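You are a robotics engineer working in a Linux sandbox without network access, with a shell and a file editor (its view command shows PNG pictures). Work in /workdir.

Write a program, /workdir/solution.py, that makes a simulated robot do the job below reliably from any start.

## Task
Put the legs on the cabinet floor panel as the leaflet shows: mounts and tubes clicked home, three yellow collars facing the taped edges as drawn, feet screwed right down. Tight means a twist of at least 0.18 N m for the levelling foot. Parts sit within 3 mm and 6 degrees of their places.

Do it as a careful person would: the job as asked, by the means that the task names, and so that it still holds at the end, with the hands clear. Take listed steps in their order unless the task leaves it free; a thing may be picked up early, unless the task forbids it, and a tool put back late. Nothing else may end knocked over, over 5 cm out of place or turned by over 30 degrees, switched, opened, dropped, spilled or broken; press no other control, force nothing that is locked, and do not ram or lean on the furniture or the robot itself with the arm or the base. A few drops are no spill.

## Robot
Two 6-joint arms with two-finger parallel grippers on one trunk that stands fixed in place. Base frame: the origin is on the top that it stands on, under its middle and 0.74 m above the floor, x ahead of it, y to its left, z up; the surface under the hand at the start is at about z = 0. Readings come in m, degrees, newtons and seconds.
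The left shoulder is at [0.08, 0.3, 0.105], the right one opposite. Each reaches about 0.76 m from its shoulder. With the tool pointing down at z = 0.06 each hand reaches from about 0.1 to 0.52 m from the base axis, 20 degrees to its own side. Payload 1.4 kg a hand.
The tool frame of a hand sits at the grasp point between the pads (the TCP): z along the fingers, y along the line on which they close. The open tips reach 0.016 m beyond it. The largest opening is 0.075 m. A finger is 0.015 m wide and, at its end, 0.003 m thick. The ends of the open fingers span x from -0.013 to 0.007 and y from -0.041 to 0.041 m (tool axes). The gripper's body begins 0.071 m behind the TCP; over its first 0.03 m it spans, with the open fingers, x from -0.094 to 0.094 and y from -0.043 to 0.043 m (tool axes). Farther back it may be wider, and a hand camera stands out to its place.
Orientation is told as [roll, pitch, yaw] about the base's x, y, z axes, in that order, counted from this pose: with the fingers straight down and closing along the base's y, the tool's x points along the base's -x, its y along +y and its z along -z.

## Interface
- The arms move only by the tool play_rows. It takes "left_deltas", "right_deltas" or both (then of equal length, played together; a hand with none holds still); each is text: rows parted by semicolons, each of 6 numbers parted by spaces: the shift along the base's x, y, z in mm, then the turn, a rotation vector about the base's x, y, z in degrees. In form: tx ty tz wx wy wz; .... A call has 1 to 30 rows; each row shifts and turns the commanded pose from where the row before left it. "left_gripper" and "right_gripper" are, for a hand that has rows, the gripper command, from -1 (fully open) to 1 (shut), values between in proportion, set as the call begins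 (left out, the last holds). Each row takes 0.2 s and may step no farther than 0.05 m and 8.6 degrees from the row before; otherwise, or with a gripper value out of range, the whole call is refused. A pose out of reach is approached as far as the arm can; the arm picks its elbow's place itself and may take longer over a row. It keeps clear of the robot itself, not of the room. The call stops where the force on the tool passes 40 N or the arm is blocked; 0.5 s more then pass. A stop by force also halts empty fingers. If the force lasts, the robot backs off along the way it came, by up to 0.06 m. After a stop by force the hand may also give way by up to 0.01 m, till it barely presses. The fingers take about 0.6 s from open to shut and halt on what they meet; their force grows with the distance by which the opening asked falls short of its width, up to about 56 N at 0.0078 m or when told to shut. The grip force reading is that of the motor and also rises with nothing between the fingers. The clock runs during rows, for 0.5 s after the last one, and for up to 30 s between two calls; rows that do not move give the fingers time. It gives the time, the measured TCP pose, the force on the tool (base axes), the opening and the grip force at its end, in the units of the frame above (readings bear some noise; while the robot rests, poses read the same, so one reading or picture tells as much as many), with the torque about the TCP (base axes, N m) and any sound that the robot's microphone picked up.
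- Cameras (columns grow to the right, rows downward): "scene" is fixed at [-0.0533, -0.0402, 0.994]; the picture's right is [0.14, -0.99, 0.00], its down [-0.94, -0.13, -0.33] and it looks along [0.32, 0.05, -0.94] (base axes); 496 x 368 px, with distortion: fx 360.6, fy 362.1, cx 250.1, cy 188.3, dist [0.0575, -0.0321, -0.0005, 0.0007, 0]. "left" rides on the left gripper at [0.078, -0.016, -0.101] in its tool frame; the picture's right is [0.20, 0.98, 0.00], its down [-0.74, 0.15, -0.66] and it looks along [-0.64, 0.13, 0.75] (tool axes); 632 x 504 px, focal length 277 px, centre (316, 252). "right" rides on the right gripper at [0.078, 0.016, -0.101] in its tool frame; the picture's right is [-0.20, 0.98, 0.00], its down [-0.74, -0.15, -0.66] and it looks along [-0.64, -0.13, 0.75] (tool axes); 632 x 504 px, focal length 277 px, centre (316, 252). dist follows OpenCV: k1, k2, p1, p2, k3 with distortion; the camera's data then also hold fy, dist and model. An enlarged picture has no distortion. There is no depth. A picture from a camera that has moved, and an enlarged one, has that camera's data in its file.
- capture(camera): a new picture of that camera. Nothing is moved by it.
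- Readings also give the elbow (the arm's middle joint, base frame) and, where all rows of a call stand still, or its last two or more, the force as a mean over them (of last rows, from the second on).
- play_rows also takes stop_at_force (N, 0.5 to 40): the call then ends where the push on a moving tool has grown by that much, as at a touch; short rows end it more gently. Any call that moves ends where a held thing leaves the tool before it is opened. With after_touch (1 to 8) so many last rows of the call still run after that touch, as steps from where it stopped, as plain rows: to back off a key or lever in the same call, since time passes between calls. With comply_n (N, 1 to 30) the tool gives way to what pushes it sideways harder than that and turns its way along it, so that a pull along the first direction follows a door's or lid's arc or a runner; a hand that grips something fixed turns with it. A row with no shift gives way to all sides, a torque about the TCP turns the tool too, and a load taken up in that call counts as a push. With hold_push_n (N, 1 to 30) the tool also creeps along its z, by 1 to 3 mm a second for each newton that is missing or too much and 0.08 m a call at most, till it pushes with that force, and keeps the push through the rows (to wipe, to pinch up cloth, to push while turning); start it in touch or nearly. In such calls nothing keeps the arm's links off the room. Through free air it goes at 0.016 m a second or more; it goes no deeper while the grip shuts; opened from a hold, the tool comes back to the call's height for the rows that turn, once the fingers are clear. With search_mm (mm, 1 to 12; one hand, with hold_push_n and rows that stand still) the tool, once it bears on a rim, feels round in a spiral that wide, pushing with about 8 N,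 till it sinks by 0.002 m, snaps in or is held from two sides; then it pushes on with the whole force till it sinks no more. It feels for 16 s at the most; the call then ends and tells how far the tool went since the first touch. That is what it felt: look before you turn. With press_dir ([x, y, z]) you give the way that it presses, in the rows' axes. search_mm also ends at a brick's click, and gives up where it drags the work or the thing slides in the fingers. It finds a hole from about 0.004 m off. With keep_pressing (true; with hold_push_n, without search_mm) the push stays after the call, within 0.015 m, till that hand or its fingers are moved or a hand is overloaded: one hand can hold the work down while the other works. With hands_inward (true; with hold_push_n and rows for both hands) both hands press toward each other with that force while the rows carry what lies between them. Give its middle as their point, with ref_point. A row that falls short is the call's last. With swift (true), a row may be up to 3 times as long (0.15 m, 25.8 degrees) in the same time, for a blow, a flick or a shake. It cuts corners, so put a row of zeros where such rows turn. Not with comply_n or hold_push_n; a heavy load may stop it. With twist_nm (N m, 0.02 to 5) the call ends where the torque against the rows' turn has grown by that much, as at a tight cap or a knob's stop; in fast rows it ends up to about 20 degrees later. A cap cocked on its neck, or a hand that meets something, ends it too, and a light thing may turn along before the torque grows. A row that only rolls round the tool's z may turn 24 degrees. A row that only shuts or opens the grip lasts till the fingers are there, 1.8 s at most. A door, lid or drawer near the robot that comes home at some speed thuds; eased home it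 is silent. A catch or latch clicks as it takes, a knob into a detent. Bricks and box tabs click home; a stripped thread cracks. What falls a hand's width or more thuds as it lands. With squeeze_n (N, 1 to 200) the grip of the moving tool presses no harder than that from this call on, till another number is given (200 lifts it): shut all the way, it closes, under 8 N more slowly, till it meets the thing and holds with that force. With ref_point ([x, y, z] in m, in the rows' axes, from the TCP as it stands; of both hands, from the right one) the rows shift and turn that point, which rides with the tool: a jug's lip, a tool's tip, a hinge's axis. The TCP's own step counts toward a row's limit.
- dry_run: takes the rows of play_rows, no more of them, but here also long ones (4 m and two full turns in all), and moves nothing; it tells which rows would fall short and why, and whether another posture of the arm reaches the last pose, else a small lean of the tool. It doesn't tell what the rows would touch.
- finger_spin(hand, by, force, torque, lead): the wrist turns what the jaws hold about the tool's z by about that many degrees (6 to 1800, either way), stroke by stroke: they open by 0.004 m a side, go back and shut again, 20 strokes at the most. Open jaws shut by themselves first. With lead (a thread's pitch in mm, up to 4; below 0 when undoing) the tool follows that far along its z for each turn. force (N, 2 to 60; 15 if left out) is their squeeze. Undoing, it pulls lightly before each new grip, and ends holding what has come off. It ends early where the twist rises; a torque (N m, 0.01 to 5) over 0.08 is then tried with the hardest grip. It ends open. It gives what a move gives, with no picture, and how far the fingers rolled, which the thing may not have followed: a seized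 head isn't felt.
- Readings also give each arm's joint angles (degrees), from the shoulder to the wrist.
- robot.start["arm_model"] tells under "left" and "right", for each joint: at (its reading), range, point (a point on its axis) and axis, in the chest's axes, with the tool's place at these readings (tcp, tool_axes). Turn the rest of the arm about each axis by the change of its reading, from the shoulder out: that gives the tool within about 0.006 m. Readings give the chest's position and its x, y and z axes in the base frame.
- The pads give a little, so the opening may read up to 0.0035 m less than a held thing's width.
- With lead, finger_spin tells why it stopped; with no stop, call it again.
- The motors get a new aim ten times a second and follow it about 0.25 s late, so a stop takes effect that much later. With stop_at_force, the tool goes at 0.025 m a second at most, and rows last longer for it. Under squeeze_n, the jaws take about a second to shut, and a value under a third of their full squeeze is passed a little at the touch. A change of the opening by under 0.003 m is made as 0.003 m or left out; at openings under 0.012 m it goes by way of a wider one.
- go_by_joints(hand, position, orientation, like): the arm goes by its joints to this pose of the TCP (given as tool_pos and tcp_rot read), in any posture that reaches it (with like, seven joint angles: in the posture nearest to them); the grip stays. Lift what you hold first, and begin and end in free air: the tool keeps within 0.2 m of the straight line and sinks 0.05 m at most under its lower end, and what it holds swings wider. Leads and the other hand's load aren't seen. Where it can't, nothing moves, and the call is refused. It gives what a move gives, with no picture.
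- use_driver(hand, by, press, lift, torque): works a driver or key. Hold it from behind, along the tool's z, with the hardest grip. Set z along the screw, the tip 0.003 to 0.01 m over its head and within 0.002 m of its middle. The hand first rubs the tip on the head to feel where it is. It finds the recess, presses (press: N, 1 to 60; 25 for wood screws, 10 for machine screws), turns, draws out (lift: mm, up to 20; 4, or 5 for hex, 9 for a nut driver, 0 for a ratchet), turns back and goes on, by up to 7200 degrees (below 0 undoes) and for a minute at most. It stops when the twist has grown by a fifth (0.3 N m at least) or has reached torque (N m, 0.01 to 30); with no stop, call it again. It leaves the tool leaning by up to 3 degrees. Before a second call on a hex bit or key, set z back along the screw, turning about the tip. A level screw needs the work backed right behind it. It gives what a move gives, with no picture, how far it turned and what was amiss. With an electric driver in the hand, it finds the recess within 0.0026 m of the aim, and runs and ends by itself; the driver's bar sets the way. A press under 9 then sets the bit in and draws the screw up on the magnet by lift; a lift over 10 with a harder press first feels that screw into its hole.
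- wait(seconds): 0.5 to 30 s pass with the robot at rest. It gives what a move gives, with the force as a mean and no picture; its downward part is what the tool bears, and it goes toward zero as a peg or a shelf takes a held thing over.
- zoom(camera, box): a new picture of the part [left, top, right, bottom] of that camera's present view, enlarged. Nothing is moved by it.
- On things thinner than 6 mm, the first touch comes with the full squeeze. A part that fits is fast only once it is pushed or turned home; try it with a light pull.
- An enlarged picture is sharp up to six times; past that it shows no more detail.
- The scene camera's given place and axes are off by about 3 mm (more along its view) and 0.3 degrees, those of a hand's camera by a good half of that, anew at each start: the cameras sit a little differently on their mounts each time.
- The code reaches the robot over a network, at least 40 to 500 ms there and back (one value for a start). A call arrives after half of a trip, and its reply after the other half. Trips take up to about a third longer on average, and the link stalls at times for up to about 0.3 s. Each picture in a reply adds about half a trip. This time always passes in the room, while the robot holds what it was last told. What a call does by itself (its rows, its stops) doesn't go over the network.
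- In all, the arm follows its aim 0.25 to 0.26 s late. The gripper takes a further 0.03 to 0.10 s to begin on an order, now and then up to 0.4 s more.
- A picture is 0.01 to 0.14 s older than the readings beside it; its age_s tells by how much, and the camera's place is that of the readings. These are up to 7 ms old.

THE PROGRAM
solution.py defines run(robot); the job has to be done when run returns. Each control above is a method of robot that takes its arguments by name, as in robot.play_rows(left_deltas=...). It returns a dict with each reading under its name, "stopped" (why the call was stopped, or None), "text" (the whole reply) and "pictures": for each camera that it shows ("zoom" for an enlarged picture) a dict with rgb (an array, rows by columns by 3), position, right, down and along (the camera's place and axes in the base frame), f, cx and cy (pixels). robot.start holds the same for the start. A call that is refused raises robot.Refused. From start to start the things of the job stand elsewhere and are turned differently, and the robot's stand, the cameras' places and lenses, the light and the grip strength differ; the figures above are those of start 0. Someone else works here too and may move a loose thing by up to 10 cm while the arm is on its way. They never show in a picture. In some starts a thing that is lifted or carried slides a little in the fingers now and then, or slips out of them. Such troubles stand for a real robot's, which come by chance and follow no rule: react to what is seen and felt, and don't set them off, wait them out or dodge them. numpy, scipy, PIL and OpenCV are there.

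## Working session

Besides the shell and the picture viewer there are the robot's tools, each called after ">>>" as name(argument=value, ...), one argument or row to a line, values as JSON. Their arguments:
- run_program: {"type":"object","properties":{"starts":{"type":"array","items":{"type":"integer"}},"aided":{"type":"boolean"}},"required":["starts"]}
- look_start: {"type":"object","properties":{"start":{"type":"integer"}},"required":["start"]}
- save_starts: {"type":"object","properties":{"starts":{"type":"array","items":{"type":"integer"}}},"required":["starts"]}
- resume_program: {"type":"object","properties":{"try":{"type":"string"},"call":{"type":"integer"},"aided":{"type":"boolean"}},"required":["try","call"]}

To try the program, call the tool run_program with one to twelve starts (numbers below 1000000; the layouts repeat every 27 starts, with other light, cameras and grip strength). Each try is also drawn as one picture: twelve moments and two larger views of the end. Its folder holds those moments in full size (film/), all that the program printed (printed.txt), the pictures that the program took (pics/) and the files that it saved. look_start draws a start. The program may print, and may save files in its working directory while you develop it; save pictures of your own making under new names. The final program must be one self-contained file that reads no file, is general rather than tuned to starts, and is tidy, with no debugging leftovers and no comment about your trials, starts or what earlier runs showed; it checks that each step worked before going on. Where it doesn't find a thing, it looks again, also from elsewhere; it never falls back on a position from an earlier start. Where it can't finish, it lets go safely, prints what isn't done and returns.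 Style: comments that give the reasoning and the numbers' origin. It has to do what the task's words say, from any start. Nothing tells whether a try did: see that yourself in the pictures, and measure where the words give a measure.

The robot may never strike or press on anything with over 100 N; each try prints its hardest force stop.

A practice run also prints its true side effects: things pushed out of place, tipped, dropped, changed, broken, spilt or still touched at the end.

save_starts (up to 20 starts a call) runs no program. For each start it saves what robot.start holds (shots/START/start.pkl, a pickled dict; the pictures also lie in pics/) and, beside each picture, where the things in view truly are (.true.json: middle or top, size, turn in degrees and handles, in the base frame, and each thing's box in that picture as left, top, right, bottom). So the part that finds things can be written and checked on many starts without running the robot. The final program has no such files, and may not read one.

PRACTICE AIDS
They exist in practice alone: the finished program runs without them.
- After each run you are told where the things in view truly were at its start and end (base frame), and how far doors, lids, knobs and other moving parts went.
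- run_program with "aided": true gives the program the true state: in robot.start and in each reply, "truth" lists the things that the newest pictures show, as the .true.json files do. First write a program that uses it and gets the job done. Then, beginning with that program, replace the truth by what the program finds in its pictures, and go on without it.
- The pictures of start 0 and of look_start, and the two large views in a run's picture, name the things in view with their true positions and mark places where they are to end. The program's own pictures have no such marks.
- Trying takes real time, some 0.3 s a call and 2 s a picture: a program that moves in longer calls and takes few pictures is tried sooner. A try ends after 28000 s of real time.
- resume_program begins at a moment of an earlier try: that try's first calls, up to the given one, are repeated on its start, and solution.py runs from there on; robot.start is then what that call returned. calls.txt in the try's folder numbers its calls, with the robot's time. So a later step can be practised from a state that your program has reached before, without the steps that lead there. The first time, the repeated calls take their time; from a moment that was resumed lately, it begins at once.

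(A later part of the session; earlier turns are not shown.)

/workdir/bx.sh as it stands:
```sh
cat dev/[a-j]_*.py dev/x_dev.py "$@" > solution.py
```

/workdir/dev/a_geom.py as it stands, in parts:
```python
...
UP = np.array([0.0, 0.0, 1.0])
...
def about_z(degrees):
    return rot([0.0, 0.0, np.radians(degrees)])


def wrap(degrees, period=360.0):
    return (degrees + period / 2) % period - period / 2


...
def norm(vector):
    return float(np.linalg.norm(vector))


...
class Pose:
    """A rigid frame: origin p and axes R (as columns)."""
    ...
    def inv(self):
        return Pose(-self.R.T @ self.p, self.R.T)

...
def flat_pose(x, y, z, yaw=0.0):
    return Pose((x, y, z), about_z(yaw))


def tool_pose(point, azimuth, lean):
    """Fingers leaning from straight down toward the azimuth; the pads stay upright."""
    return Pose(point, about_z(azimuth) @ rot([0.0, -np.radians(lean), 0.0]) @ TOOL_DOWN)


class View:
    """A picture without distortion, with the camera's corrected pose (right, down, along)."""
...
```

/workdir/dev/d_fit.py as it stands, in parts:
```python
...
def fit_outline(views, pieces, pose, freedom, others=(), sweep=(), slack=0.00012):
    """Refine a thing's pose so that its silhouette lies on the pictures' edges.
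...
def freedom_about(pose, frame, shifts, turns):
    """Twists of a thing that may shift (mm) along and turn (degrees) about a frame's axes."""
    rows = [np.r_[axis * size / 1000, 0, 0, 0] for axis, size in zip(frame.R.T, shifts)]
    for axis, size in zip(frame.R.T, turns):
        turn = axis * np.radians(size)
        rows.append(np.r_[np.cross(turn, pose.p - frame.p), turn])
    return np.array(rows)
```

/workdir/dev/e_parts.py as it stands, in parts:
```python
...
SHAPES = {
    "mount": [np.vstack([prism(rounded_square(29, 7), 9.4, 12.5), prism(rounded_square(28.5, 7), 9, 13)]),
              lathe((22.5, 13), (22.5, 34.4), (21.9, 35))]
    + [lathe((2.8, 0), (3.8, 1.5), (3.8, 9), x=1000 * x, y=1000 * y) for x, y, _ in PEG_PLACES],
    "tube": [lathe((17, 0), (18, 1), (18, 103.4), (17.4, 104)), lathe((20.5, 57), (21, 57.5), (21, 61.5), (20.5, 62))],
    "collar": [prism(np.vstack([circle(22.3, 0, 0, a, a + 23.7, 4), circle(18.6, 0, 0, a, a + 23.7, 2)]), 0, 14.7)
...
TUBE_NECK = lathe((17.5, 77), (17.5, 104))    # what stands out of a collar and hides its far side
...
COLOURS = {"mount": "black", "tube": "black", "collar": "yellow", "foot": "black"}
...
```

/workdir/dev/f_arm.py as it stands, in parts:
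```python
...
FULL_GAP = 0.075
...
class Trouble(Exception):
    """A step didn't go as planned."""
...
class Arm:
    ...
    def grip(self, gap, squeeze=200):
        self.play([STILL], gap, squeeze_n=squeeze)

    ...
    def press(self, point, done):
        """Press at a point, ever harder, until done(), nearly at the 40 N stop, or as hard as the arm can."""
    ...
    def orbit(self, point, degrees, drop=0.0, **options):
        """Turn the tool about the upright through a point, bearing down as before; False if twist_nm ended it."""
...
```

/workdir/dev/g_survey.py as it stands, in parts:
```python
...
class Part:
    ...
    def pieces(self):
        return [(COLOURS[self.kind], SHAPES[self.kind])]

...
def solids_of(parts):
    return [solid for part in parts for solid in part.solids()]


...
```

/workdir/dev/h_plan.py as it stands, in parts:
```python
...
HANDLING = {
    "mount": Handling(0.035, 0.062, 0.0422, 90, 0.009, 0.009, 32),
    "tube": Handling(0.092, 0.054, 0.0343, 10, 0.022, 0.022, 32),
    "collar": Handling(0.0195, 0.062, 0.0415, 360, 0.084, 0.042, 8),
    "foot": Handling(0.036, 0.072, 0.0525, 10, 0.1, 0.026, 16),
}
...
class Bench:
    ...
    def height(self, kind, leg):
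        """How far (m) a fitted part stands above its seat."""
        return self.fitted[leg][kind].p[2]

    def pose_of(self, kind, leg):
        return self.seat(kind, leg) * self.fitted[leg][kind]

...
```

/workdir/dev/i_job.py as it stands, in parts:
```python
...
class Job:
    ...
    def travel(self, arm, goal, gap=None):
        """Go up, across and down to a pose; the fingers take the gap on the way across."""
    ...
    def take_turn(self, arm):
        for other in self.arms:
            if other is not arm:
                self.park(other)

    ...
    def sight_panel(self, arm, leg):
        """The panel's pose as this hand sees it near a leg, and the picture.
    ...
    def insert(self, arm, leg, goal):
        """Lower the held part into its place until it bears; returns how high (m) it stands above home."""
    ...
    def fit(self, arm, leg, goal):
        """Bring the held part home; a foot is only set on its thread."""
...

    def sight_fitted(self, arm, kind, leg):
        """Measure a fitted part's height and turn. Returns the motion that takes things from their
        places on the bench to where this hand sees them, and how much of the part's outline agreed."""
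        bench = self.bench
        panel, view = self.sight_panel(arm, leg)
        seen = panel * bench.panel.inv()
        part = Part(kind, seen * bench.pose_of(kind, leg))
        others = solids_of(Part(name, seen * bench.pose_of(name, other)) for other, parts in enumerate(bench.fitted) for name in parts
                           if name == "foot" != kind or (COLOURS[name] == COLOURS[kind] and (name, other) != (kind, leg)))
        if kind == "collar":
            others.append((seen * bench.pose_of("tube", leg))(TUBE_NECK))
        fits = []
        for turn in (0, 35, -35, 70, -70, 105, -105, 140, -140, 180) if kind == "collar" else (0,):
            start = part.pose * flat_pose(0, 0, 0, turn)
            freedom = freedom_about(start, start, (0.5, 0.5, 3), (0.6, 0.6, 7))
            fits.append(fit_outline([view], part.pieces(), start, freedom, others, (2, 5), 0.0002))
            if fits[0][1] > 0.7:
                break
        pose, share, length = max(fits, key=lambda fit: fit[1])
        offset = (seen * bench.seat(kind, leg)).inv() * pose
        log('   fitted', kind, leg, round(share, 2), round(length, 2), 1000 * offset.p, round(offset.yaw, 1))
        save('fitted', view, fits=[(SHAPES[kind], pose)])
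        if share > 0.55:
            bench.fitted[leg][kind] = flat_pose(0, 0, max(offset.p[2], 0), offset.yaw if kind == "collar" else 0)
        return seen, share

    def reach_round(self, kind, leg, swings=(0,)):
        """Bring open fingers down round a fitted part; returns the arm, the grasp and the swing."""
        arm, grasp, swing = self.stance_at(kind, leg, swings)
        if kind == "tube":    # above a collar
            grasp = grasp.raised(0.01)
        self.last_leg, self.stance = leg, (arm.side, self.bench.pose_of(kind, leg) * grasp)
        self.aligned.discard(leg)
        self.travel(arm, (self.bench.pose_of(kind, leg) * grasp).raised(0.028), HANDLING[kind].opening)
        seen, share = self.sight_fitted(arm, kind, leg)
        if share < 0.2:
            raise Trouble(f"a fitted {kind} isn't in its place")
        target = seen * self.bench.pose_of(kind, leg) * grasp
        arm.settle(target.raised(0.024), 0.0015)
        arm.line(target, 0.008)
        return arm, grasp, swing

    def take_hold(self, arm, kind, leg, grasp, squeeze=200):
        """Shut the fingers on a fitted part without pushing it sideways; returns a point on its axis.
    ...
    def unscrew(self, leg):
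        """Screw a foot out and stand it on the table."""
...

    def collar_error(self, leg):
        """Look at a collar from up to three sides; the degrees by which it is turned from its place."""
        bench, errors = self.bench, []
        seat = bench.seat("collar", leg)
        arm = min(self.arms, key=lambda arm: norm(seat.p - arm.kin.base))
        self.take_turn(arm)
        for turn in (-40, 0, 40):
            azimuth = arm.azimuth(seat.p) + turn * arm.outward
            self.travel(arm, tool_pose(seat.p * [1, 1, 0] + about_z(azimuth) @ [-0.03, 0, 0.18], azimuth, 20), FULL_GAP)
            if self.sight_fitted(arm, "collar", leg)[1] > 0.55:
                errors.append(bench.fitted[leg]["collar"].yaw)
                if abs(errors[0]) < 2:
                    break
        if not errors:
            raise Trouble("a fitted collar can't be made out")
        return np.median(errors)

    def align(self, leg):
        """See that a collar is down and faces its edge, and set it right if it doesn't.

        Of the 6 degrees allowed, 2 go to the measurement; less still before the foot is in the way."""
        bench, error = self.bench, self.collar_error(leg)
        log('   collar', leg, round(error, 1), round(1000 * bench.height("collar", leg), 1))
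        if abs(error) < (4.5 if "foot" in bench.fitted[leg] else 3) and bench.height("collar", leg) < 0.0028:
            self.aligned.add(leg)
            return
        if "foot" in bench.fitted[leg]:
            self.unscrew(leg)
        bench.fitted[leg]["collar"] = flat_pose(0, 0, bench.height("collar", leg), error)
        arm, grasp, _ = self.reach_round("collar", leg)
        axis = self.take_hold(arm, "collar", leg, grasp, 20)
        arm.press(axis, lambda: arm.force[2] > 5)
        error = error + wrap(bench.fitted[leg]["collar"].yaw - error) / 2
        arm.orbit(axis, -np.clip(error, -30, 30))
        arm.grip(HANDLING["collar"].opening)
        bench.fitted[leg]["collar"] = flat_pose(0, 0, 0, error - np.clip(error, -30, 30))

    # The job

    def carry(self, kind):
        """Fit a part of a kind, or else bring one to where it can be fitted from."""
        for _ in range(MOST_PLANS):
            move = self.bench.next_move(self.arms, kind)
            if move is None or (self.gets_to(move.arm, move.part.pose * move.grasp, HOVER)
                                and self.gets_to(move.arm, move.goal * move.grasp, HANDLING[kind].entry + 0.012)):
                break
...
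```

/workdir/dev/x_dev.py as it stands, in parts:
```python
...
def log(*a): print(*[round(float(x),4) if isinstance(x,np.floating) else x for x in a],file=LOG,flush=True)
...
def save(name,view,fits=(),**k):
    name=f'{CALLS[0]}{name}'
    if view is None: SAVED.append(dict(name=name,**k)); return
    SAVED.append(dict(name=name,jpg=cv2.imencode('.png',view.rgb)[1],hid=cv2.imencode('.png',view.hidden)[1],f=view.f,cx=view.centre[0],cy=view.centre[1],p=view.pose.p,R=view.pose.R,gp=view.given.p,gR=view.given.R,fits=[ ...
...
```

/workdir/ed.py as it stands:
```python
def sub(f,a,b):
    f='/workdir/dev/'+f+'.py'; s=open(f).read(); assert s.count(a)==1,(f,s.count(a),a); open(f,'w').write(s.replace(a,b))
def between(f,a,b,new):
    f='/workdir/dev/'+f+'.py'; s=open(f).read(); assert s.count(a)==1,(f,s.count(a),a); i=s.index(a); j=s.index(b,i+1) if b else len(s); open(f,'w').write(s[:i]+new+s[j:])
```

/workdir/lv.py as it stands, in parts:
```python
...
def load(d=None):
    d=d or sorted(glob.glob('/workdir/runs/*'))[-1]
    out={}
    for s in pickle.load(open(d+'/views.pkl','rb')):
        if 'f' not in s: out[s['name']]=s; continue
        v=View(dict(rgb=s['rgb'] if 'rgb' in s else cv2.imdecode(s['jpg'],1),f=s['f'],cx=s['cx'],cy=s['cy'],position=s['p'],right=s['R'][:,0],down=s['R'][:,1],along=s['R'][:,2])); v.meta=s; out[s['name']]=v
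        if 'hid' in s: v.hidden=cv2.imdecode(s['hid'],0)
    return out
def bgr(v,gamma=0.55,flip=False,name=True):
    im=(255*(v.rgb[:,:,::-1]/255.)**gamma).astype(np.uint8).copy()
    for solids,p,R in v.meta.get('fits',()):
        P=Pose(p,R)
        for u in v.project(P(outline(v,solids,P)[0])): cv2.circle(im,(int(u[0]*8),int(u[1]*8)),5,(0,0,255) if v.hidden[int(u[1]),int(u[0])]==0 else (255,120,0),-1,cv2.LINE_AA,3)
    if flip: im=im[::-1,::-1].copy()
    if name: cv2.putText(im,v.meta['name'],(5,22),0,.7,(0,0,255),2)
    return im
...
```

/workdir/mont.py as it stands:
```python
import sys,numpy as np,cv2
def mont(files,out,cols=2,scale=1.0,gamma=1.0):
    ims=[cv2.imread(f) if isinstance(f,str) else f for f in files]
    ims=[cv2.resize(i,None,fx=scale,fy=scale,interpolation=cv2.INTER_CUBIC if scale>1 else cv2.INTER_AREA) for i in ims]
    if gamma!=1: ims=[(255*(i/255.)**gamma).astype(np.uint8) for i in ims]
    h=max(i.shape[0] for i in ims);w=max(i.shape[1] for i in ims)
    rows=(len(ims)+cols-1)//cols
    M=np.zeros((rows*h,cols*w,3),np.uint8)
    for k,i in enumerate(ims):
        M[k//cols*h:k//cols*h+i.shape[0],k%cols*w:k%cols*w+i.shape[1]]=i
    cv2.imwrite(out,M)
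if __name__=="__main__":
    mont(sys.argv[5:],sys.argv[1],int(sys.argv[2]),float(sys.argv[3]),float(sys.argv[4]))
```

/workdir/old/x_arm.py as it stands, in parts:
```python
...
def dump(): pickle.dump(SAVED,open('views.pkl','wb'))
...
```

```bash
cd /workdir && cp -r dev old/dev_1740 && cat > /tmp/ed1.py <<'EOF'
import sys; sys.path.insert(0,'/workdir')
from ed import *
between('i_job','    def sight_fitted(','    def reach_round(','''    def sight_fitted(self, arm, kind, leg):
        """Measure a fitted part's height. Returns the motion that takes things from their places on the bench
        to where this hand sees them, how much of the part's outline agreed, and its turn from its seat."""
        bench = self.bench
        panel, view = self.sight_panel(arm, leg)
        seen = panel * bench.panel.inv()
        part = Part(kind, seen * bench.pose_of(kind, leg))
        others = solids_of(Part(name, seen * bench.pose_of(name, other)) for other, parts in enumerate(bench.fitted) for name in parts
                           if name == "foot" != kind or (COLOURS[name] == COLOURS[kind] and (name, other) != (kind, leg)))
        turns, slack, fits = (0,), 0.0002, []
        if kind == "collar":    # it has play on its tube, and may stand at any turn
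            turns, slack = range(0, 360, 36), 0.0004
            others.append((seen * bench.pose_of("tube", leg))(TUBE_NECK))
        for turn in turns:
            start = part.pose * flat_pose(0, 0, 0, turn)
            freedom = freedom_about(start, start, (0.5, 0.5, 3), (0.6, 0.6, 7))
            pose, share, length = fit_outline([view], part.pieces(), start, freedom, others, (2, 5), slack)
            # The tape is yellow too, so another turn than the expected one has to fit clearly better.
            fits.append((share - 0.1 * bool(turn), pose))
        share, pose = max(fits, key=lambda fit: fit[0])
        offset = (seen * bench.seat(kind, leg)).inv() * pose
        log('   fitted', kind, leg, round(share, 2), round(length, 2), 1000 * offset.p, round(offset.yaw, 1))
        save('fitted', view, fits=[(SHAPES[kind], pose)])
        if share > 0.55:
            bench.fitted[leg][kind] = Pose(max(offset.p[2], 0) * UP, bench.fitted[leg][kind].R)
        return seen, share, offset.yaw

''')
sub('i_job','        seen, share = self.sight_fitted(arm, kind, leg)\n','        seen, share, _ = self.sight_fitted(arm, kind, leg)\n')
between('i_job','    def collar_error(','    # The job','''    def collar_error(self, leg):
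        """Look at a collar from up to three sides; the degrees by which it is turned from its place.

        Its plate shows that best, to about a degree, when it is seen 40 degrees aslant."""
        bench, errors = self.bench, []
        seat = bench.seat("collar", leg)

        def effort(arm, side):
            return norm(seat.p - arm.kin.base) + abs(wrap(arm.azimuth(seat.p) - seat.yaw - 40 * side)) / 200

        arm, side = min(itertools.product(self.arms, (1, -1)), key=lambda pair: effort(*pair))
        self.take_turn(arm)
        for azimuth in seat.yaw + side * np.array([40, 25, 55]):
            self.travel(arm, tool_pose(seat.p * [1, 1, 0] + about_z(azimuth) @ [-0.03, 0, 0.18], azimuth, 20), FULL_GAP)
            _, share, error = self.sight_fitted(arm, "collar", leg)
            if share > 0.55:
                errors.append(error)
                if abs(errors[0]) < 2:
                    break
        if not errors:
            raise Trouble("a fitted collar can't be made out")
        return sorted(errors, key=abs)[(len(errors) - 1) // 2]

    def align(self, leg):
        """See that a collar is down and faces its edge, and set it right if it doesn't.

        Of the 6 degrees allowed, 2 go to the measurement; less still before the foot is in the way."""
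        bench, error = self.bench, self.collar_error(leg)
        bench.fitted[leg]["collar"] = flat_pose(0, 0, bench.height("collar", leg), error)
        log('   collar', leg, round(error, 1), round(1000 * bench.height("collar", leg), 1))
        if abs(error) < (4 if "foot" in bench.fitted[leg] else 3) and bench.height("collar", leg) < 0.002:
            self.aligned.add(leg)
            return
        if "foot" in bench.fitted[leg]:
            self.unscrew(leg)
        arm, grasp, _ = self.reach_round("collar", leg)
        axis, turn = self.take_hold(arm, "collar", leg, grasp, 20), -np.clip(error, -30, 30)
        arm.press(axis, lambda: arm.force[2] > 5)
        arm.orbit(axis, turn)
        arm.grip(HANDLING["collar"].opening)
        bench.fitted[leg]["collar"] = flat_pose(0, 0, 0, error + turn)

''')
EOF
python3 /tmp/ed1.py; cat ed.py; sh bx.sh; python3 -c "import solution"; grep -n "sight_fitted" dev/i_job.py; cat dev/g_survey.py
```

```text
def sub(f,a,b):
    f='/workdir/dev/'+f+'.py'; s=open(f).read(); assert s.count(a)==1,(f,s.count(a),a); open(f,'w').write(s.replace(a,b))
def between(f,a,b,new):
    f='/workdir/dev/'+f+'.py'; s=open(f).read(); assert s.count(a)==1,(f,s.count(a),a); i=s.index(a); j=s.index(b,i+1) if b else len(s); open(f,'w').write(s[:i]+new+s[j:])
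341:    def sight_fitted(self, arm, kind, leg):
376:        seen, share, _ = self.sight_fitted(arm, kind, leg)
388:        pose = self.sight_fitted(arm, kind, leg)[0] * self.bench.pose_of(kind, leg) * grasp
448:                self.sight_fitted(arm, "foot", leg)
516:            _, share, error = self.sight_fitted(arm, "collar", leg)


# The table is mapped in cells of 4 mm, over all that the hands can reach.
CELL = 0.004
MAP_X, MAP_Y = np.arange(-0.1, 0.8, CELL), np.arange(-0.6, 0.7, CELL)
# The black kinds' radii (mm) at these heights (m) when they stand on the table.
LEVELS = (0.008, 0.02, 0.032, 0.05, 0.07, 0.095)
PROFILES = {"mount": (26, 22, 22, 0, 0, 0), "foot": (13, 13, 26, 0, 0, 0), "tube": (18,) * 6}
# The arms' base plates and the scene camera's pole.
ROBOT_STANDS = [prism(rectangle(24, 96, y - 100, y + 100), 0, 20) for y in (300, -300)] + [prism(circle(45), 0, 20)]


# A part's lie is its tilt and, before that, its spin about its axis (degrees). These are the lies
# in which the shapes rest, each with the tilt from which the part, let go, comes nearer to standing.
STANDING = (0, 0)
FALLEN = {"mount": {(106, 0): 35, (180, 0): 110}, "tube": {(87, 0): 0}, "foot": {(61, 0): 0, (180, 0): 100},
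          "collar": {(90, 180): 25, (90, 86): 25, (90, -86): 25, (191, 180): 112}}


@functools.lru_cache
def tipped(kind, tilt, spin):
    """A part's pose when it rests on the origin, tipped toward x."""
    turn = rot([0, np.radians(tilt), 0]) @ about_z(spin)
    return Pose(-np.r_[turn[:2, 2] * HEIGHTS[kind] / 2, (np.vstack(SHAPES[kind]) @ turn[2]).min()], turn)


class Part:
    lie = STANDING

    def __init__(self, kind, pose, lie=STANDING):
        self.kind, self.pose, self.lie = kind, pose, lie

    @property
    def fallen(self):
        return self.lie != STANDING

    def pieces(self):
        return [(COLOURS[self.kind], SHAPES[self.kind])]

    def solids(self):
        return [self.pose(solid) for solid in SHAPES[self.kind]]

    def middle(self):
        return self.pose([-0.009 * (self.kind == "collar"), 0, HEIGHTS[self.kind] / 2])

    def ground(self):
        """The frame that it rests on."""
        return self.pose * tipped(self.kind, *self.lie).inv()

    def covers(self, point):
        """Whether it is so near to a point on the table that no other part can rest there."""
        axis = self.pose(np.outer(np.linspace(0, HEIGHTS[self.kind], 5), UP))
        return np.linalg.norm((axis - point)[:, :2], axis=1).min() < (0.026 if self.fallen else 0.038)


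def resting(kind, ground, lie=STANDING):
    return Part(kind, ground * tipped(kind, *lie), lie)


def solids_of(parts):
    return [solid for part in parts for solid in part.solids()]


def colour_masks(view):
    """Where a picture shows the green mat, and black and yellow things.

    Ratios of colours hold in sun and shadow: in logarithms the mat's green exceeds its red and
    blue by 0.14 to 0.27 and that of grey things by under 0.08; yellow has 0.8 more red than blue,
    and even under glare 0.4 more than the mat has in that camera."""
    if not view.masks:
        red, green, blue = np.log(cv2.GaussianBlur(view.rgb.astype(np.float32), (0, 0), 1.2) + 6).transpose(2, 0, 1)
        yellow = red - blue > 0.75
        mat = (green - (red + blue) / 2 > 0.12) & ~yellow & (view.hidden == 0)
        level, tint = (np.median(green[mat]), np.median((red - blue)[mat])) if mat.any() else (4.4, 0.1)
        view.masks = {"mat": mat & (green > level - 1.6) & (red - blue < tint + 0.35), "yellow": yellow,
                      "black": (green < level - 1.6) | (~mat & ~yellow & (green < level - 0.25))}
    return view.masks


def on_level(view, image, z):
    """A picture laid on the map's cells at a height; 0 where they are out of view."""
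    camera = np.array([[view.f, 0, view.centre[0]], [0, view.f, view.centre[1]], [0, 0, 1]]) @ view.pose.R.T
    mapping = camera @ np.c_[[0, CELL, 0], [CELL, 0, 0], [MAP_X[0], MAP_Y[0], z] - view.pose.p]
    laid = cv2.warpPerspective(image.astype(np.float32), mapping, (len(MAP_Y), len(MAP_X)),
                               flags=cv2.INTER_LINEAR | cv2.WARP_INVERSE_MAP)
    depth = mapping[2, 0] * np.arange(len(MAP_Y)) + mapping[2, 1] * np.arange(len(MAP_X))[:, None] + mapping[2, 2]
    return laid * (depth > 0.04)


def mat_seen(views, z):
    """The map's cells through which, at a height, some picture shows the mat."""
    mats = [cv2.erode(colour_masks(view)["mat"].astype(np.uint8), np.ones((5, 5))) for view in views]
    return np.any([on_level(view, mat, z) > 0.9 for view, mat in zip(views, mats)], axis=0)


def table_edge(views):
    """The y at which the mat ends on the left, beyond the left arm's base plate."""
    lengths = CELL * mat_seen(views, 0.0)[(MAP_X > 0) & (MAP_X < 0.6)].sum(0)
    return min(MAP_Y[(MAP_Y > 0.4) & (lengths < 0.12)], default=MAP_Y[-1])


def footprints(solids, border):
    """The map's cells that lie under the solids or within the border (m) of them."""
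    under = np.zeros((len(MAP_X), len(MAP_Y)), np.uint8)
    for solid in solids:
        cells = (solid[:, 1::-1] - [MAP_Y[0], MAP_X[0]]) / CELL
        cv2.fillConvexPoly(under, np.round(cells[hull_of(cells)]).astype(np.int32), 1)
    return cv2.dilate(under, np.ones((2 * round(border / CELL) + 1,) * 2)) > 0


def disc_mean(grid, inner, outer):
    """The mean of a map over a ring (radii in mm) round each cell."""
    radii = 1000 * CELL * np.hypot(*np.mgrid[-12:13, -12:13])
    ring = ((radii >= inner) & (radii <= outer)).astype(np.float32)
    return cv2.filter2D(grid, -1, ring / ring.sum())


def collar_match(grid, yaw):
    """By how much a map is fuller under a collar's ring and plate than in and round them, at each cell."""
    x, y = np.tensordot(about_z(-yaw)[:2, :2], 1000 * CELL * np.mgrid[-12:13, -12:13], 1)
    radii = np.hypot(x, y)
    within = ((abs(radii - 20.5) < 2.5) & (x < 15)) | ((abs(x + 29) < 2.5) & (abs(y) < 20))
    # Seen only at a slant, the ring looks filled, so its inside counts for little.
    around = ((abs(radii - 33) < 4) & (x > -18)) + 0.4 * ((radii < 11) | ((abs(y) < 8) & (x > 0) & (radii < 29)))
    return cv2.filter2D(grid, -1, within / within.sum() - around / around.sum())


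def fallen_match(grid, kind, lie, yaw):
    """By how much a map is fuller under a fallen part than round it, at each cell."""
    solids = resting(kind, flat_pose(MAP_X[18], MAP_Y[18], 0, yaw), lie).solids()
    within, near, far = (footprints(solids, border)[:37, :37] for border in (0, 0.004, 0.016))
    return cv2.filter2D(grid, -1, within / within.sum() - (far & ~near) / (far & ~near).sum())


def likely_places(views, others, panel, fallen):
    """(score, part), best first: places where all pictures show a kind's colour within its
    shape, and some show another just round it. Fallen parts are left out unless asked for."""
    def laid(view, mask, z):
        return np.where(on_panel, on_level(view, mask, z + PANEL_TOP), on_level(view, mask, z))

    on_panel = footprints([panel(PANEL_SHAPE)], 0)
    votes = {colour: np.zeros((len(LEVELS), len(MAP_X), len(MAP_Y)), np.float32) for colour in ("black", "yellow")}
    seen = np.zeros_like(votes["black"])
    for view in views:
        masks, clear = colour_masks(view), (view.hidden | cover(view, others, 1)) == 0
        for level, z in enumerate(LEVELS):
            seen[level] += laid(view, clear, z)
            for colour in votes:
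                votes[colour][level] += laid(view, masks[colour] & clear, z)
    on_table = disc_mean(np.float32(mat_seen(views, 0.0) | on_panel), 36, 48) > 0.3
    places, possible = [], on_table & ~footprints(ROBOT_STANDS, 0.015) & (abs(MAP_X[:, None] - 0.365) < 0.335)
    for kind, colour in COLOURS.items():
        full = (votes[colour] / (seen + 0.1)) ** 2
        for lie in [STANDING, *FALLEN[kind]] if fallen else [STANDING]:
            if lie != STANDING:
                by_turn = [fallen_match(full[1], kind, lie, yaw) for yaw in range(0, 360, 15)]
            elif kind == "collar":
                by_turn = [collar_match(full[0], yaw) for yaw in range(0, 360, 15)]
            else:
                by_turn = [np.mean([(disc_mean(grid, 0, r - 3) if r else 0) * len(LEVELS) / np.count_nonzero(PROFILES[kind])
                                    - disc_mean(grid, r + 4 if r else 0, max(r + 14, 30))
                                    for grid, r in zip(full, PROFILES[kind])], axis=0)]
            score, yaws = np.max(by_turn, axis=0), 15 * np.argmax(by_turn, axis=0)
            peaks = (score == cv2.dilate(score, np.ones((7, 7)))) & (score > (0.15 if lie == STANDING else 0.3)) & possible
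            places += [(score[i, j], resting(kind, flat_pose(MAP_X[i], MAP_Y[j], PANEL_TOP * on_panel[i, j], yaws[i, j]), lie))
                       for i, j in zip(*np.nonzero(peaks))]
    return sorted(places, key=lambda place: -place[0])


def clearest(views, part, others, count):
    """The views that show most pixels of a part."""
    def pixels(view):
        if not view.inside(view.project(part.middle())) or view.depth(part.middle()) < 0.06:
            return 0.0
        shown = cover(view, part.solids())
        clear = shown & ~(view.hidden | cover(view, others))
        return clear.sum() * (clear.sum() / (shown.sum() + 1)) ** 3

    worth = np.array([pixels(view) for view in views])
    return [views[i] for i in np.argsort(-worth)[:count] if worth[i] > 60]


def fit_resting(views, part, others, spreads, turns=(0,), leaning=False):
    """Fit a part that rests within 3 spreads (mm) of its pose; returns the share and length seen."""
    fits, ground = [], part.ground()
    rise, tilt = (2.0, 3.0) if leaning else (0.5, 0.1)
    for spread, turn in itertools.product(spreads, turns):
        frame = ground * flat_pose(0, 0, 0, turn)
        pose = resting(part.kind, frame, part.lie).pose
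        freedom = freedom_about(pose, frame, (spread, spread, rise), (0.1, tilt, 8))
        sweep = (0, 1, 5) if part.fallen or part.kind in ("mount", "collar") else (0, 1)
        fits.append(fit_outline(views, part.pieces(), pose, freedom, others, sweep, 0.0005))
        if fits[-1][1] > 0.8 and not part.fallen:
            break
    part.pose, share, length = max(fits, key=lambda fit: fit[1])
    return share, length


def likeliest(views, rivals, others, least):
    """Of some (score, part) for one spot, the part that agrees best with the pictures, or None."""
    best, to_beat = None, 0.62    # a fallen part's outline has to agree this well, and better than any other's
    for score, part in rivals:
        if part.fallen and to_beat > 0.96:
            break
        period = 360 if part.fallen else {"mount": 90, "collar": 360}.get(part.kind, 1)
        turns = sorted(wrap(np.arange(0, period, 180 if part.kind == "tube" else 45)), key=abs)
        spreads, floor = (4,) if part.fallen else (3,) if part.kind == "collar" else (3, 6), part.ground().p[2]
        # A fallen part may lean on something, but that freedom would also let it mimic a standing one.
        leaning = part.fallen and (best is None or best.fallen)
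        share, length = fit_resting(clearest(views, part, others, 3), part, others, spreads, turns, leaning)
        log('      rival', part.kind, part.lie, 1000 * part.ground().p, round(part.ground().yaw), round(score, 2), round(share, 2), round(length, 2))
        if length < (0.25 if part.fallen else 0.1):
            continue
        if not part.fallen and share > 0.45 and share + score > least:
            best, least, to_beat = part, share + score, share + 0.12
        elif part.fallen and share > to_beat and -0.006 < part.ground().p[2] - floor < 0.014:
            best, to_beat = part, share
    return best


def find_parts(views, wanted, panel, others, least, fallen):
    """Parts on the table or the panel, of the kinds in the list, apart from the known solids.

    least: the merit (outline and fill) asked of a standing part. Parts have 1.25 to 1.9, less
    under glare; other things up to 1."""
    found, missing, tried = [], list(wanted), []
    places = [(score, part, part.ground().p) for score, part in likely_places(views, others, panel, fallen)]
    places = [place for place in places if not place[1].fallen][:80] + [place for place in places if place[1].fallen]
    for _, part, spot in places:
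        if part.kind not in missing or part in tried or any(other.covers(spot) for other in found):
            continue
        # Every kind that is likely about here is tried, so that one isn't taken for another.
        rivals = [(score, rival) for score, rival, place in places
                  if norm((place - spot)[:2]) < 0.015 and rival not in tried and (rival.kind in missing or not rival.fallen)]
        tried += [rival for _, rival in rivals]
        best = likeliest(views, rivals, others + solids_of(found), least)
        if best and best.kind in missing:
            found.append(best)
            missing.remove(best.kind)
    for part in found:
        known = others + solids_of(other for other in found if other is not part)
        fit_resting(clearest(views, part, known, 4), part, known, (1,), leaning=part.fallen)
    return found


def lacking(wanted, parts):
    return list((collections.Counter(wanted) - collections.Counter(part.kind for part in parts)).elements())


def is_gone(view, part, others):
    """Whether a picture shows bare mat in a part's place. Glare, or an arm in the way, proves nothing."""
    if view.depth(part.middle()) < 0.06 or not view.inside(view.project(part.middle())):
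        return False
    place = cover(view, part.solids())
    shown = (place & ~(view.hidden | cover(view, others, 2))) > 0
    if shown.sum() < max(150, 0.4 * place.sum()):
        return False
    slack = 2 * int(0.003 * view.scale(part.middle())) + 1
    bare = cv2.erode(colour_masks(view)["mat"].astype(np.uint8), np.ones((slack, slack)))
    return bare[shown].mean() > 0.35


def loose_parts(views, wanted, panel, fitted, known, least):
    """The parts that the pictures show, given those that were known before (None at the first look)."""
    found = find_parts(views, wanted, panel, fitted, least, False)
    if known is None:
        return found
    # A part that doesn't show up again is still there unless a picture shows its place empty.
    for part in known:
        if (part.kind in lacking(wanted, found) and not any(other.covers(part.ground().p) for other in found)
                and not any(is_gone(view, part, fitted + solids_of(found)) for view in views)):
            found.append(part)
            log('   kept', part.kind, 1000 * part.pose.p)
    # What is new in its place may have fallen there. Each find clears the view of its neighbours.
    found = [part for part in found
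             if any((other.kind, other.lie) == (part.kind, part.lie) and norm(other.pose.p - part.pose.p) < 0.012 for other in known)]
    while lacking(wanted, found):
        more = find_parts(views, lacking(wanted, found), panel, fitted + solids_of(found), least, True)
        if not more:
            break
        found += more
    return found


def clutter_heights(views, known):
    """How high (m) things that aren't among the known solids may stand on each cell.

    A spot is empty if some picture shows the mat through it."""
    heights = np.full((len(MAP_X), len(MAP_Y)), np.inf, np.float32)
    for z in np.arange(0.09, -0.001, -0.015):
        heights[mat_seen(views, z)] = max(z, 0.0)
    heights[footprints(known, 0.012)] = 0
    plates = footprints(ROBOT_STANDS, 0.03)
    heights[plates] = np.minimum(heights[plates], 0.02)
    # What was never seen through (leaflets, the room beyond the mat) is taken to be the taller
    # the wider it is: it rises about as steeply as the leaflet leans.
    inside = CELL * cv2.distanceTransform(np.isinf(heights).astype(np.uint8), cv2.DIST_L2, 5)
    heights = np.where(inside > 0, 0.09 + 2.0 * np.maximum(inside - 0.03, 0), heights).astype(np.float32)
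    return cv2.dilate(cv2.morphologyEx(heights, cv2.MORPH_OPEN, np.ones((3, 3))), np.ones((5, 5)))
```

```bash
cd /workdir && for s in 6 9; do echo == $s; grep -n -B12 "TROUBLE a pose is out\|TROUBLE the left hand is held" runs/046_start$s/log.txt | cut -c1-220; done
```

```text
== 6
32-      press 8 [-0.1 -1.5 10.3] 42.5 1
33-      press 16 [-0.9  0.8 17.2] 41.5 1
34-   ! 129 heard : snap
35-      press 23 [-0.4 -1.9 23.9] 39.3 2
36-   home -0.9 [-3.3  4.1  3.2] 2
37-@ 131 cpu 39 real 341
38-MOVE mount 0 left 0.6 [281.49 242.41   0.34] lean 15 t 208.2 plans 0
39-   loose 0.92 0.22 [ 1.34 -0.37 -0.45] 0.6
40-   grip 0.0435 [0.9 0.1 1.6] [-0.65  1.66  0.07]
41-        true 145 leg mount 0 [  0.64  -0.04  73.   -90.  ]
42-   held 0.69 0.14 [-10.03   5.99   9.34] [ -0.98 -14.09  -1.6 ] y 5.53
43-   panel 1.0 0.25 [-1.73 -0.89 -0.33] -0.15
44:TROUBLE a pose is out of reach
== 9
189-        true 569 plinth collar 0 [  0.05   3.66 179.    90.  ]
190-        true 572 plinth collar 0 [  0.17   3.66 162.    89.  ]
191-   held 0.69 0.15 [-3.61  1.24  1.48] [-0.22 -2.5  -0.2 ] y 1.22
192-   panel 0.98 0.44 [ 0.33 -0.78 -1.91] 0.1
193-   aim (0, 0) [ 0.06 -0.04 40.7 ]
194-   sunk 14 [ 1.42 -1.34 39.51] [ 1.8 -0.3  3.8]
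195-   aim (1.5, 0) [ 0.08 -1.73 44.28]
196-   sunk 14 [ 1.08 -2.44 38.96] [ 2.  -1.2  4. ]
197-   aim (-1.5, 0) [ 1.31  1.05 49.04]
198-   sunk 14 [ 1.3   1.16 39.25] [ 1.2 -0.9  3.2]
199-   held 0.58 0.17 [-0.89  0.27  1.21] [-0.74 -3.81 -0.29] y 1.32
200-   panel 0.97 0.4 [ 0.19 -0.48 -1.6 ] -0.03
201:TROUBLE a pose is out of reach
--
595-   collar 2 -0.5 0.0
596-@ 1248 cpu 213 real 2535
597-MOVE foot 1 left 2.0 [ 287.96 -230.23   -1.45] lean 35 t 1715.2 plans 0
598-   ! 1257 left hand out of reach, approached as far as the arm can : row 5 (row 5: the arm would meet the other arm; short by 0.014 m and 0.0 degrees)
599-   ! 1258 left hand out of reach, approached as far as the arm can : row 1 (row 1: the arm would meet the other arm; short by 0.011 m and 2.0 degrees)
600-   ! 1259 left hand out of reach, approached as far as the arm can : row 1 (row 1: the arm would meet the other arm; short by 0.011 m and 2.0 degrees)
601-   ! 1260 left hand out of reach, approached as far as the arm can : row 1 (row 1: the arm would meet the other arm; short by 0.011 m and 2.0 degrees)
602-   ! 1261 left hand out of reach, approached as far as the arm can : row 1 (row 1: the arm would meet the other arm; short by 0.011 m and 2.0 degrees)
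603-   held up 3 [ 33.05  34.05 -27.91   6.01  -0.92   5.99] [ 1.2 -2.7  1.5] [71.  49.6 43.3 44.5 86.7  4.8] _elbow: [0.0082, -0.293, 0.3591]
604-left joints allow a turn about the tool's z of: [120.0, 0.0]
605-chest position: [-0.0001, -0.0001, 0.1049]
606-chest axes: [[1.0, 0.0, 0.0], [0.0, 1.0, 0.0], [0.0, 0.0, 1.0]]
607:TROUBLE the left hand is held up 55 mm short
```

```bash
cd /workdir && cat lv.py ld.py; grep -h "   held " runs/046_*/log.txt | awk '{print $2}' | sort -n | uniq -c | head -50
```

```text
import pickle,glob,sys
for f in sorted(glob.glob('/workdir/dev/[a-j]_*.py')): exec(open(f).read())
from mont import mont
np.set_printoptions(precision=2,suppress=True,linewidth=170)
def load(d=None):
    d=d or sorted(glob.glob('/workdir/runs/*'))[-1]
    out={}
    for s in pickle.load(open(d+'/views.pkl','rb')):
        if 'f' not in s: out[s['name']]=s; continue
        v=View(dict(rgb=s['rgb'] if 'rgb' in s else cv2.imdecode(s['jpg'],1),f=s['f'],cx=s['cx'],cy=s['cy'],position=s['p'],right=s['R'][:,0],down=s['R'][:,1],along=s['R'][:,2])); v.meta=s; out[s['name']]=v
        if 'hid' in s: v.hidden=cv2.imdecode(s['hid'],0)
    return out
def bgr(v,gamma=0.55,flip=False,name=True):
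    im=(255*(v.rgb[:,:,::-1]/255.)**gamma).astype(np.uint8).copy()
    for solids,p,R in v.meta.get('fits',()):
        P=Pose(p,R)
        for u in v.project(P(outline(v,solids,P)[0])): cv2.circle(im,(int(u[0]*8),int(u[1]*8)),5,(0,0,255) if v.hidden[int(u[1]),int(u[0])]==0 else (255,120,0),-1,cv2.LINE_AA,3)
    if flip: im=im[::-1,::-1].copy()
    if name: cv2.putText(im,v.meta['name'],(5,22),0,.7,(0,0,255),2)
    return im
KINDS={'leg mount':'mount','leg tube':'tube','plinth collar':'collar','levelling foot':'foot'}
def truth_parts(truth,panel=None):
    T=[t for t in truth if 'panel' in t['name']][0]; tp=flat_pose(*T['centre'][:2],.018,T['yaw']+90)
    M=panel*tp.inv() if panel is not None else Pose(); out=[]
    for t in truth:
        if t['name'] in KINDS:
            k=KINDS[t['name']]; P=flat_pose(*t['centre'][:2],t['foot_top_z'][0],t['yaw']+90)
            if k=='collar': P=P.shifted(P.R[:,0]*.0067)
            out.append((k,M*P))
    return M*tp,out
def survey_data(d):
    V=load(d); S=pickle.load(open(d+'/state.pkl','rb')); panel=Pose(*S['panel'])
    c=V['scene_close']; fix=match_holes(c,panel,.02)[0]*c.pose.inv()
    for n,v in V.items():
        if n.startswith('scene'): v.pose=fix*v.pose
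        v.hidden=cover(v,v.meta['block'],3)
    return V,S,panel
def log(*a): pass
def save(*a,**k): pass
if __name__=="__main__":
    V=load(sorted(glob.glob('/workdir/runs/'+sys.argv[1]+'*'))[-1]); pat=sys.argv[4] if len(sys.argv)>4 else ''
    mont([bgr(v,flip=v.rgb.shape[0]>400) for n,v in V.items() if isinstance(v,View) and re.search(pat,n)],'v/a.png',int(sys.argv[2]),float(sys.argv[3]))
from lv import *
exec(open('/workdir/dev/x_dev.py').read().split('def checkpoint')[0].split('def plain')[1].join(['def plain','']))
def job_at(d,call):
    S=[p for p in pickle.load(open(f'/workdir/runs/{d}/points.pkl','rb')) if p[0]>=call][0][1]
    j=unplain(S); j.bench.worked_out={}; j.bench.clutter=j.bench.clutter.astype(np.float32)
    return j
      1 up
      1 0.52
      2 0.58
      1 0.6
      2 0.65
      1 0.67
      3 0.68
      3 0.69
      1 0.7
      3 0.71
      3 0.72
      2 0.73
      4 0.74
      6 0.75
      6 0.76
      6 0.77
      4 0.78
      3 0.79
      4 0.8
      5 0.81
      3 0.82
      6 0.83
      7 0.84
      3 0.85
      1 0.86
      5 0.87
      2 0.88
      4 0.89
      3 0.9
      2 0.91
      2 0.92
      9 0.93
      6 0.94
      5 0.95
      5 0.96
      8 0.97
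     14 0.98
      5 0.99
     35 1.0
```

```bash
cd /workdir && sed -n 38,70p runs/046_start6/log.txt | cut -c1-200; sed -n 183,230p runs/046_start9/log.txt | cut -c1-200; python3 - <<'EOF'
from lv import *
ims=[]
for d,lo,hi in (('runs/046_start6',140,175),('runs/046_start9',565,610)):
    V=load(d)
    for n,v in V.items():
        m=re.match(r'(\d+)held',n)
        if m and lo<=int(m[1])<=hi: ims.append(bgr(v,flip=True))
mont(ims,'v/a.png',3,1.0)
EOF
```

```text
MOVE mount 0 left 0.6 [281.49 242.41   0.34] lean 15 t 208.2 plans 0
   loose 0.92 0.22 [ 1.34 -0.37 -0.45] 0.6
   grip 0.0435 [0.9 0.1 1.6] [-0.65  1.66  0.07]
        true 145 leg mount 0 [  0.64  -0.04  73.   -90.  ]
   held 0.69 0.14 [-10.03   5.99   9.34] [ -0.98 -14.09  -1.6 ] y 5.53
   panel 1.0 0.25 [-1.73 -0.89 -0.33] -0.15
TROUBLE a pose is out of reach
@ 152 cpu 45 real 375
   panel again [305.73  38.31  18.  ] -4.0 1.0
   held 1.0 0.17 [  9.7   -6.26 -10.4 ] [ 1.14 13.64  1.19] y -0.14
survey 13 13 0.412 [('c', 359, 356, 1), ('c', 483, 220, -1), ('c', 430, 223, 1), ('t', 396, -232, -1), ('t', 399, -154, 0), ('t', 495, -142, -1), ('m', 162, 329, -1), ('t', 501, -218, 2), ('f', 301, -
MOVE mount 0 right 0.4 [225.77  43.46  18.35] lean 8 t 294.9 plans 0
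   loose 0.99 0.23 [ 0.22  0.37 -1.16] -0.1
   grip 0.0432 [-0.2  0.6  0.9] [-0.13  0.46  1.02]
        true 207 leg mount 0 [ 0.57  0.96 84.   -0.  ]
   held 0.93 0.17 [-1.13  0.07 -0.38] [ 0.02 -1.13  0.01] y 0.08
   panel 1.0 0.7 [-0.66 -0.36 -0.31] -0.08
        true 214 leg mount 0 [-1.22 -2.18 37.   -1.  ]
        true 215 leg mount 0 [ 0.78 -2.04 37.   -0.  ]
   aim (0, 0) [ 0.52 -0.82 11.83]
   sunk 19 [1.73 0.03 0.94] [-0.2  0.2  3. ]
      press 8 [-3.3 -2.4  9.8] 41.8 2
      press 16 [-1.2 -1.4 16.8] 40.9 2
   ! 223 heard : snap
      press 23 [ 0.7  0.  23.3] 38.9 3
   home -1.2 [-1.9 -1.8  4. ] 3
@ 225 cpu 61 real 498
MOVE mount 3 left 4.8 [162.42 329.26  -0.56] lean 35 t 279.5 plans 0
   loose 1.0 0.22 [0.93 0.45 0.74] -0.1
   grip 0.0435 [ 0.7 -0.8  0.4] [ 0.12 -0.46  0.96]
        true 243 leg mount 3 [  0.5   -1.88  77.   -90.  ]
   held 1.0 0.14 [ 0.01  0.13 -1.2 ] [ 0.01 -0.01 -0.23] y 0.06
   panel 0.97 0.82 [1.13 1.08 1.28] -0.08
   held 0.83 0.21 [ 0.45 -0.1  -1.58] [-0.46 -0.64 -0.88] y -0.17
@ 546 cpu 143 real 1094
MOVE collar 0 left 2.2 [179.14  26.18   0.  ] lean 35 t 750.8 plans 0
   loose 0.72 0.28 [  1.61 -10.17  -5.19] -0.4
   loose 0.69 0.28 [-0.1   0.05  0.12] -0.0
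   grip 0.0418 [0.1 0.7 4.1] [-2.2   3.85 -1.8 ]
        true 569 plinth collar 0 [  0.05   3.66 179.    90.  ]
        true 572 plinth collar 0 [  0.17   3.66 162.    89.  ]
   held 0.69 0.15 [-3.61  1.24  1.48] [-0.22 -2.5  -0.2 ] y 1.22
   panel 0.98 0.44 [ 0.33 -0.78 -1.91] 0.1
   aim (0, 0) [ 0.06 -0.04 40.7 ]
   sunk 14 [ 1.42 -1.34 39.51] [ 1.8 -0.3  3.8]
   aim (1.5, 0) [ 0.08 -1.73 44.28]
   sunk 14 [ 1.08 -2.44 38.96] [ 2.  -1.2  4. ]
   aim (-1.5, 0) [ 1.31  1.05 49.04]
   sunk 14 [ 1.3   1.16 39.25] [ 1.2 -0.9  3.2]
   held 0.58 0.17 [-0.89  0.27  1.21] [-0.74 -3.81 -0.29] y 1.32
   panel 0.97 0.4 [ 0.19 -0.48 -1.6 ] -0.03
TROUBLE a pose is out of reach
@ 602 cpu 146 real 1177
   panel again [367.54  42.06  18.  ] 5.0 0.85
   held 0.67 0.17 [ 5.6  -0.81 -8.16] [-1.8   5.3  -3.11] y 0.53
survey 5 5 0.412 [('c', 368, 44, 19), ('f', 174, -234, -1), ('f', 288, -230, -1), ('f', 129, -141, 0), ('f', 306, -145, -1)]
MOVE collar 0 left 6.4 [367.76  43.72  19.19] lean 50 t 918.4 plans 0
   loose 0.67 0.25 [ 0.67 -5.84 -5.01] 2.9
   loose 0.72 0.25 [-0.41 -1.38  0.28] 0.1
   grip 0.0418 [2.4 0.3 0.7] [-0.64  0.36  0.68]
   held 0.82 0.13 [-2.96  0.84 -2.16] [-0.35 -2.02 -0.09] y 0.78
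   panel 0.93 0.24 [ 0.34 -1.41 -0.78] -0.74
   aim (0, 0) [-0.44 -0.84 44.98]
   sunk 59 [ 2.42 -4.67 -0.52] [ 0.1 -0.5  2.7]
   home -1.3 [ 0.1 -0.5  2.7] 8
@ 681 cpu 168 real 1330
   panel 0.81 1.63 [-0.68  0.78  0.23] 0.74
   fitted collar 0 0.76 0.18 [ 0.18 -0.15 -0.4 ] -1.0
   collar 0 -1.0 0.0
@ 685 cpu 168 real 1339
   panel 0.77 2.7 [ 0.1   0.05 -0.67] -0.03
   fitted collar 2 0.8 0.18 [-0.81  0.25 -0.67] 1.2
   collar 2 1.2 0.0
@ 687 cpu 169 real 1343
   panel 0.78 2.21 [ 0.04 -0.62 -0.21] -0.0
   fitted collar 3 0.41 0.18 [ 0.06 -0.21  0.23] 0.3
   panel 0.76 2.47 [0.34 0.96 0.41] -0.09
   fitted collar 3 0.65 0.18 [ 0.51 -0.16 -0.81] 1.7
   collar 3 1.7 0.0
@ 692 cpu 169 real 1353
MOVE foot 3 left 0.3 [ 128.75 -141.22   -0.03] lean 8 t 1020.3 plans 0
```

View /workdir/v/a.png

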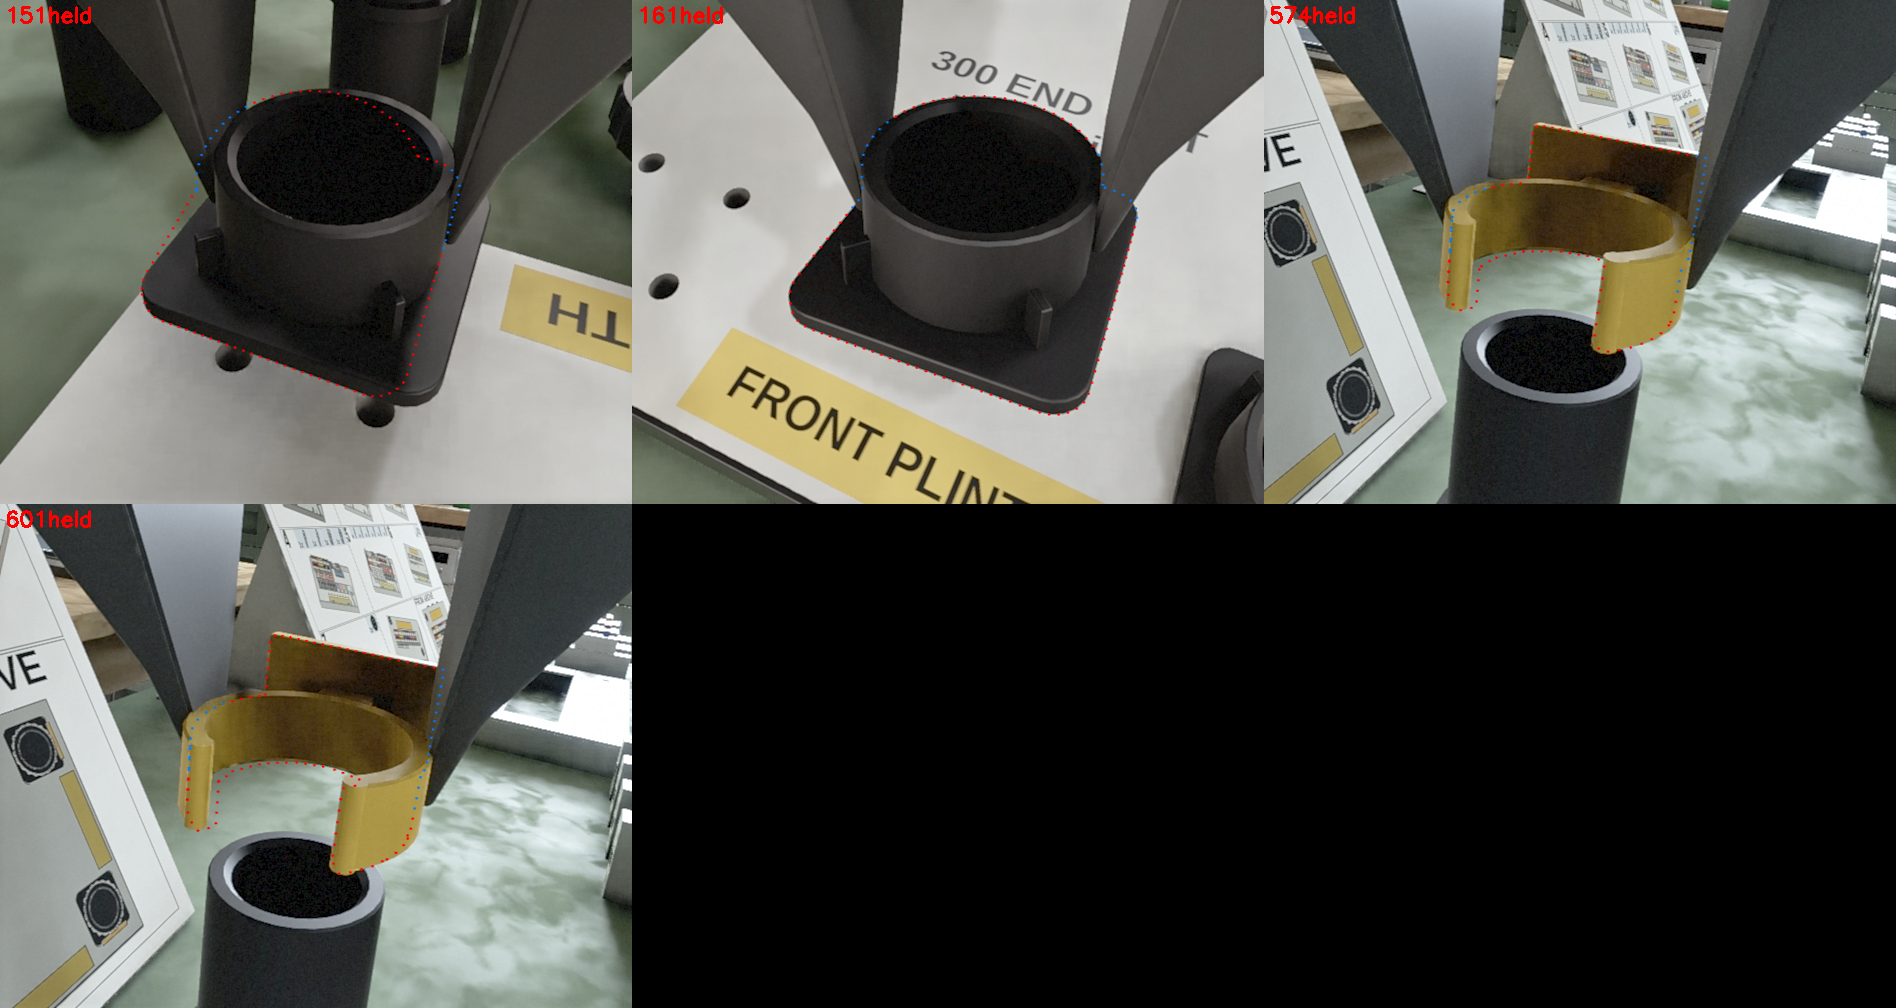

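```bash
cd /workdir && cat > t35.py <<'EOF'
from lv import *
D=[]
for d in sorted(glob.glob('runs/046_*')):
    V=load(d); out=[]
    for n,v in V.items():
        if isinstance(v,View) and ('held' in n or 'loose' in n):
            S,p,R=v.meta['fits'][0]
            kind=[k for k in SHAPES if len(SHAPES[k])==len(S) and SHAPES[k][0].shape==S[0].shape and np.allclose(SHAPES[k][0],S[0],atol=2e-3)][0]
            D.append((d[9:],n,kind,dict(rgb=v.rgb,f=v.f,cx=v.centre[0],cy=v.centre[1],position=v.pose.p,right=v.pose.R[:,0],down=v.pose.R[:,1],along=v.pose.R[:,2]),v.hidden,p,R))
pickle.dump(D,open('/tmp/held.pkl','wb'))
ims=[];seen=set()
for d,n,kind,pic,hid,p,R in D:
    if kind=='collar' and 'held' in n and d not in seen:
        seen.add(d); v=View(pic); v.hidden=hid; v.meta=dict(name=d+' '+n,fits=[(SHAPES[kind],p,R)]); ims.append(bgr(v,flip=True))
mont(ims,'v/a.png',4,0.78)
EOF
python3 t35.py
```

```text
(no output)
```

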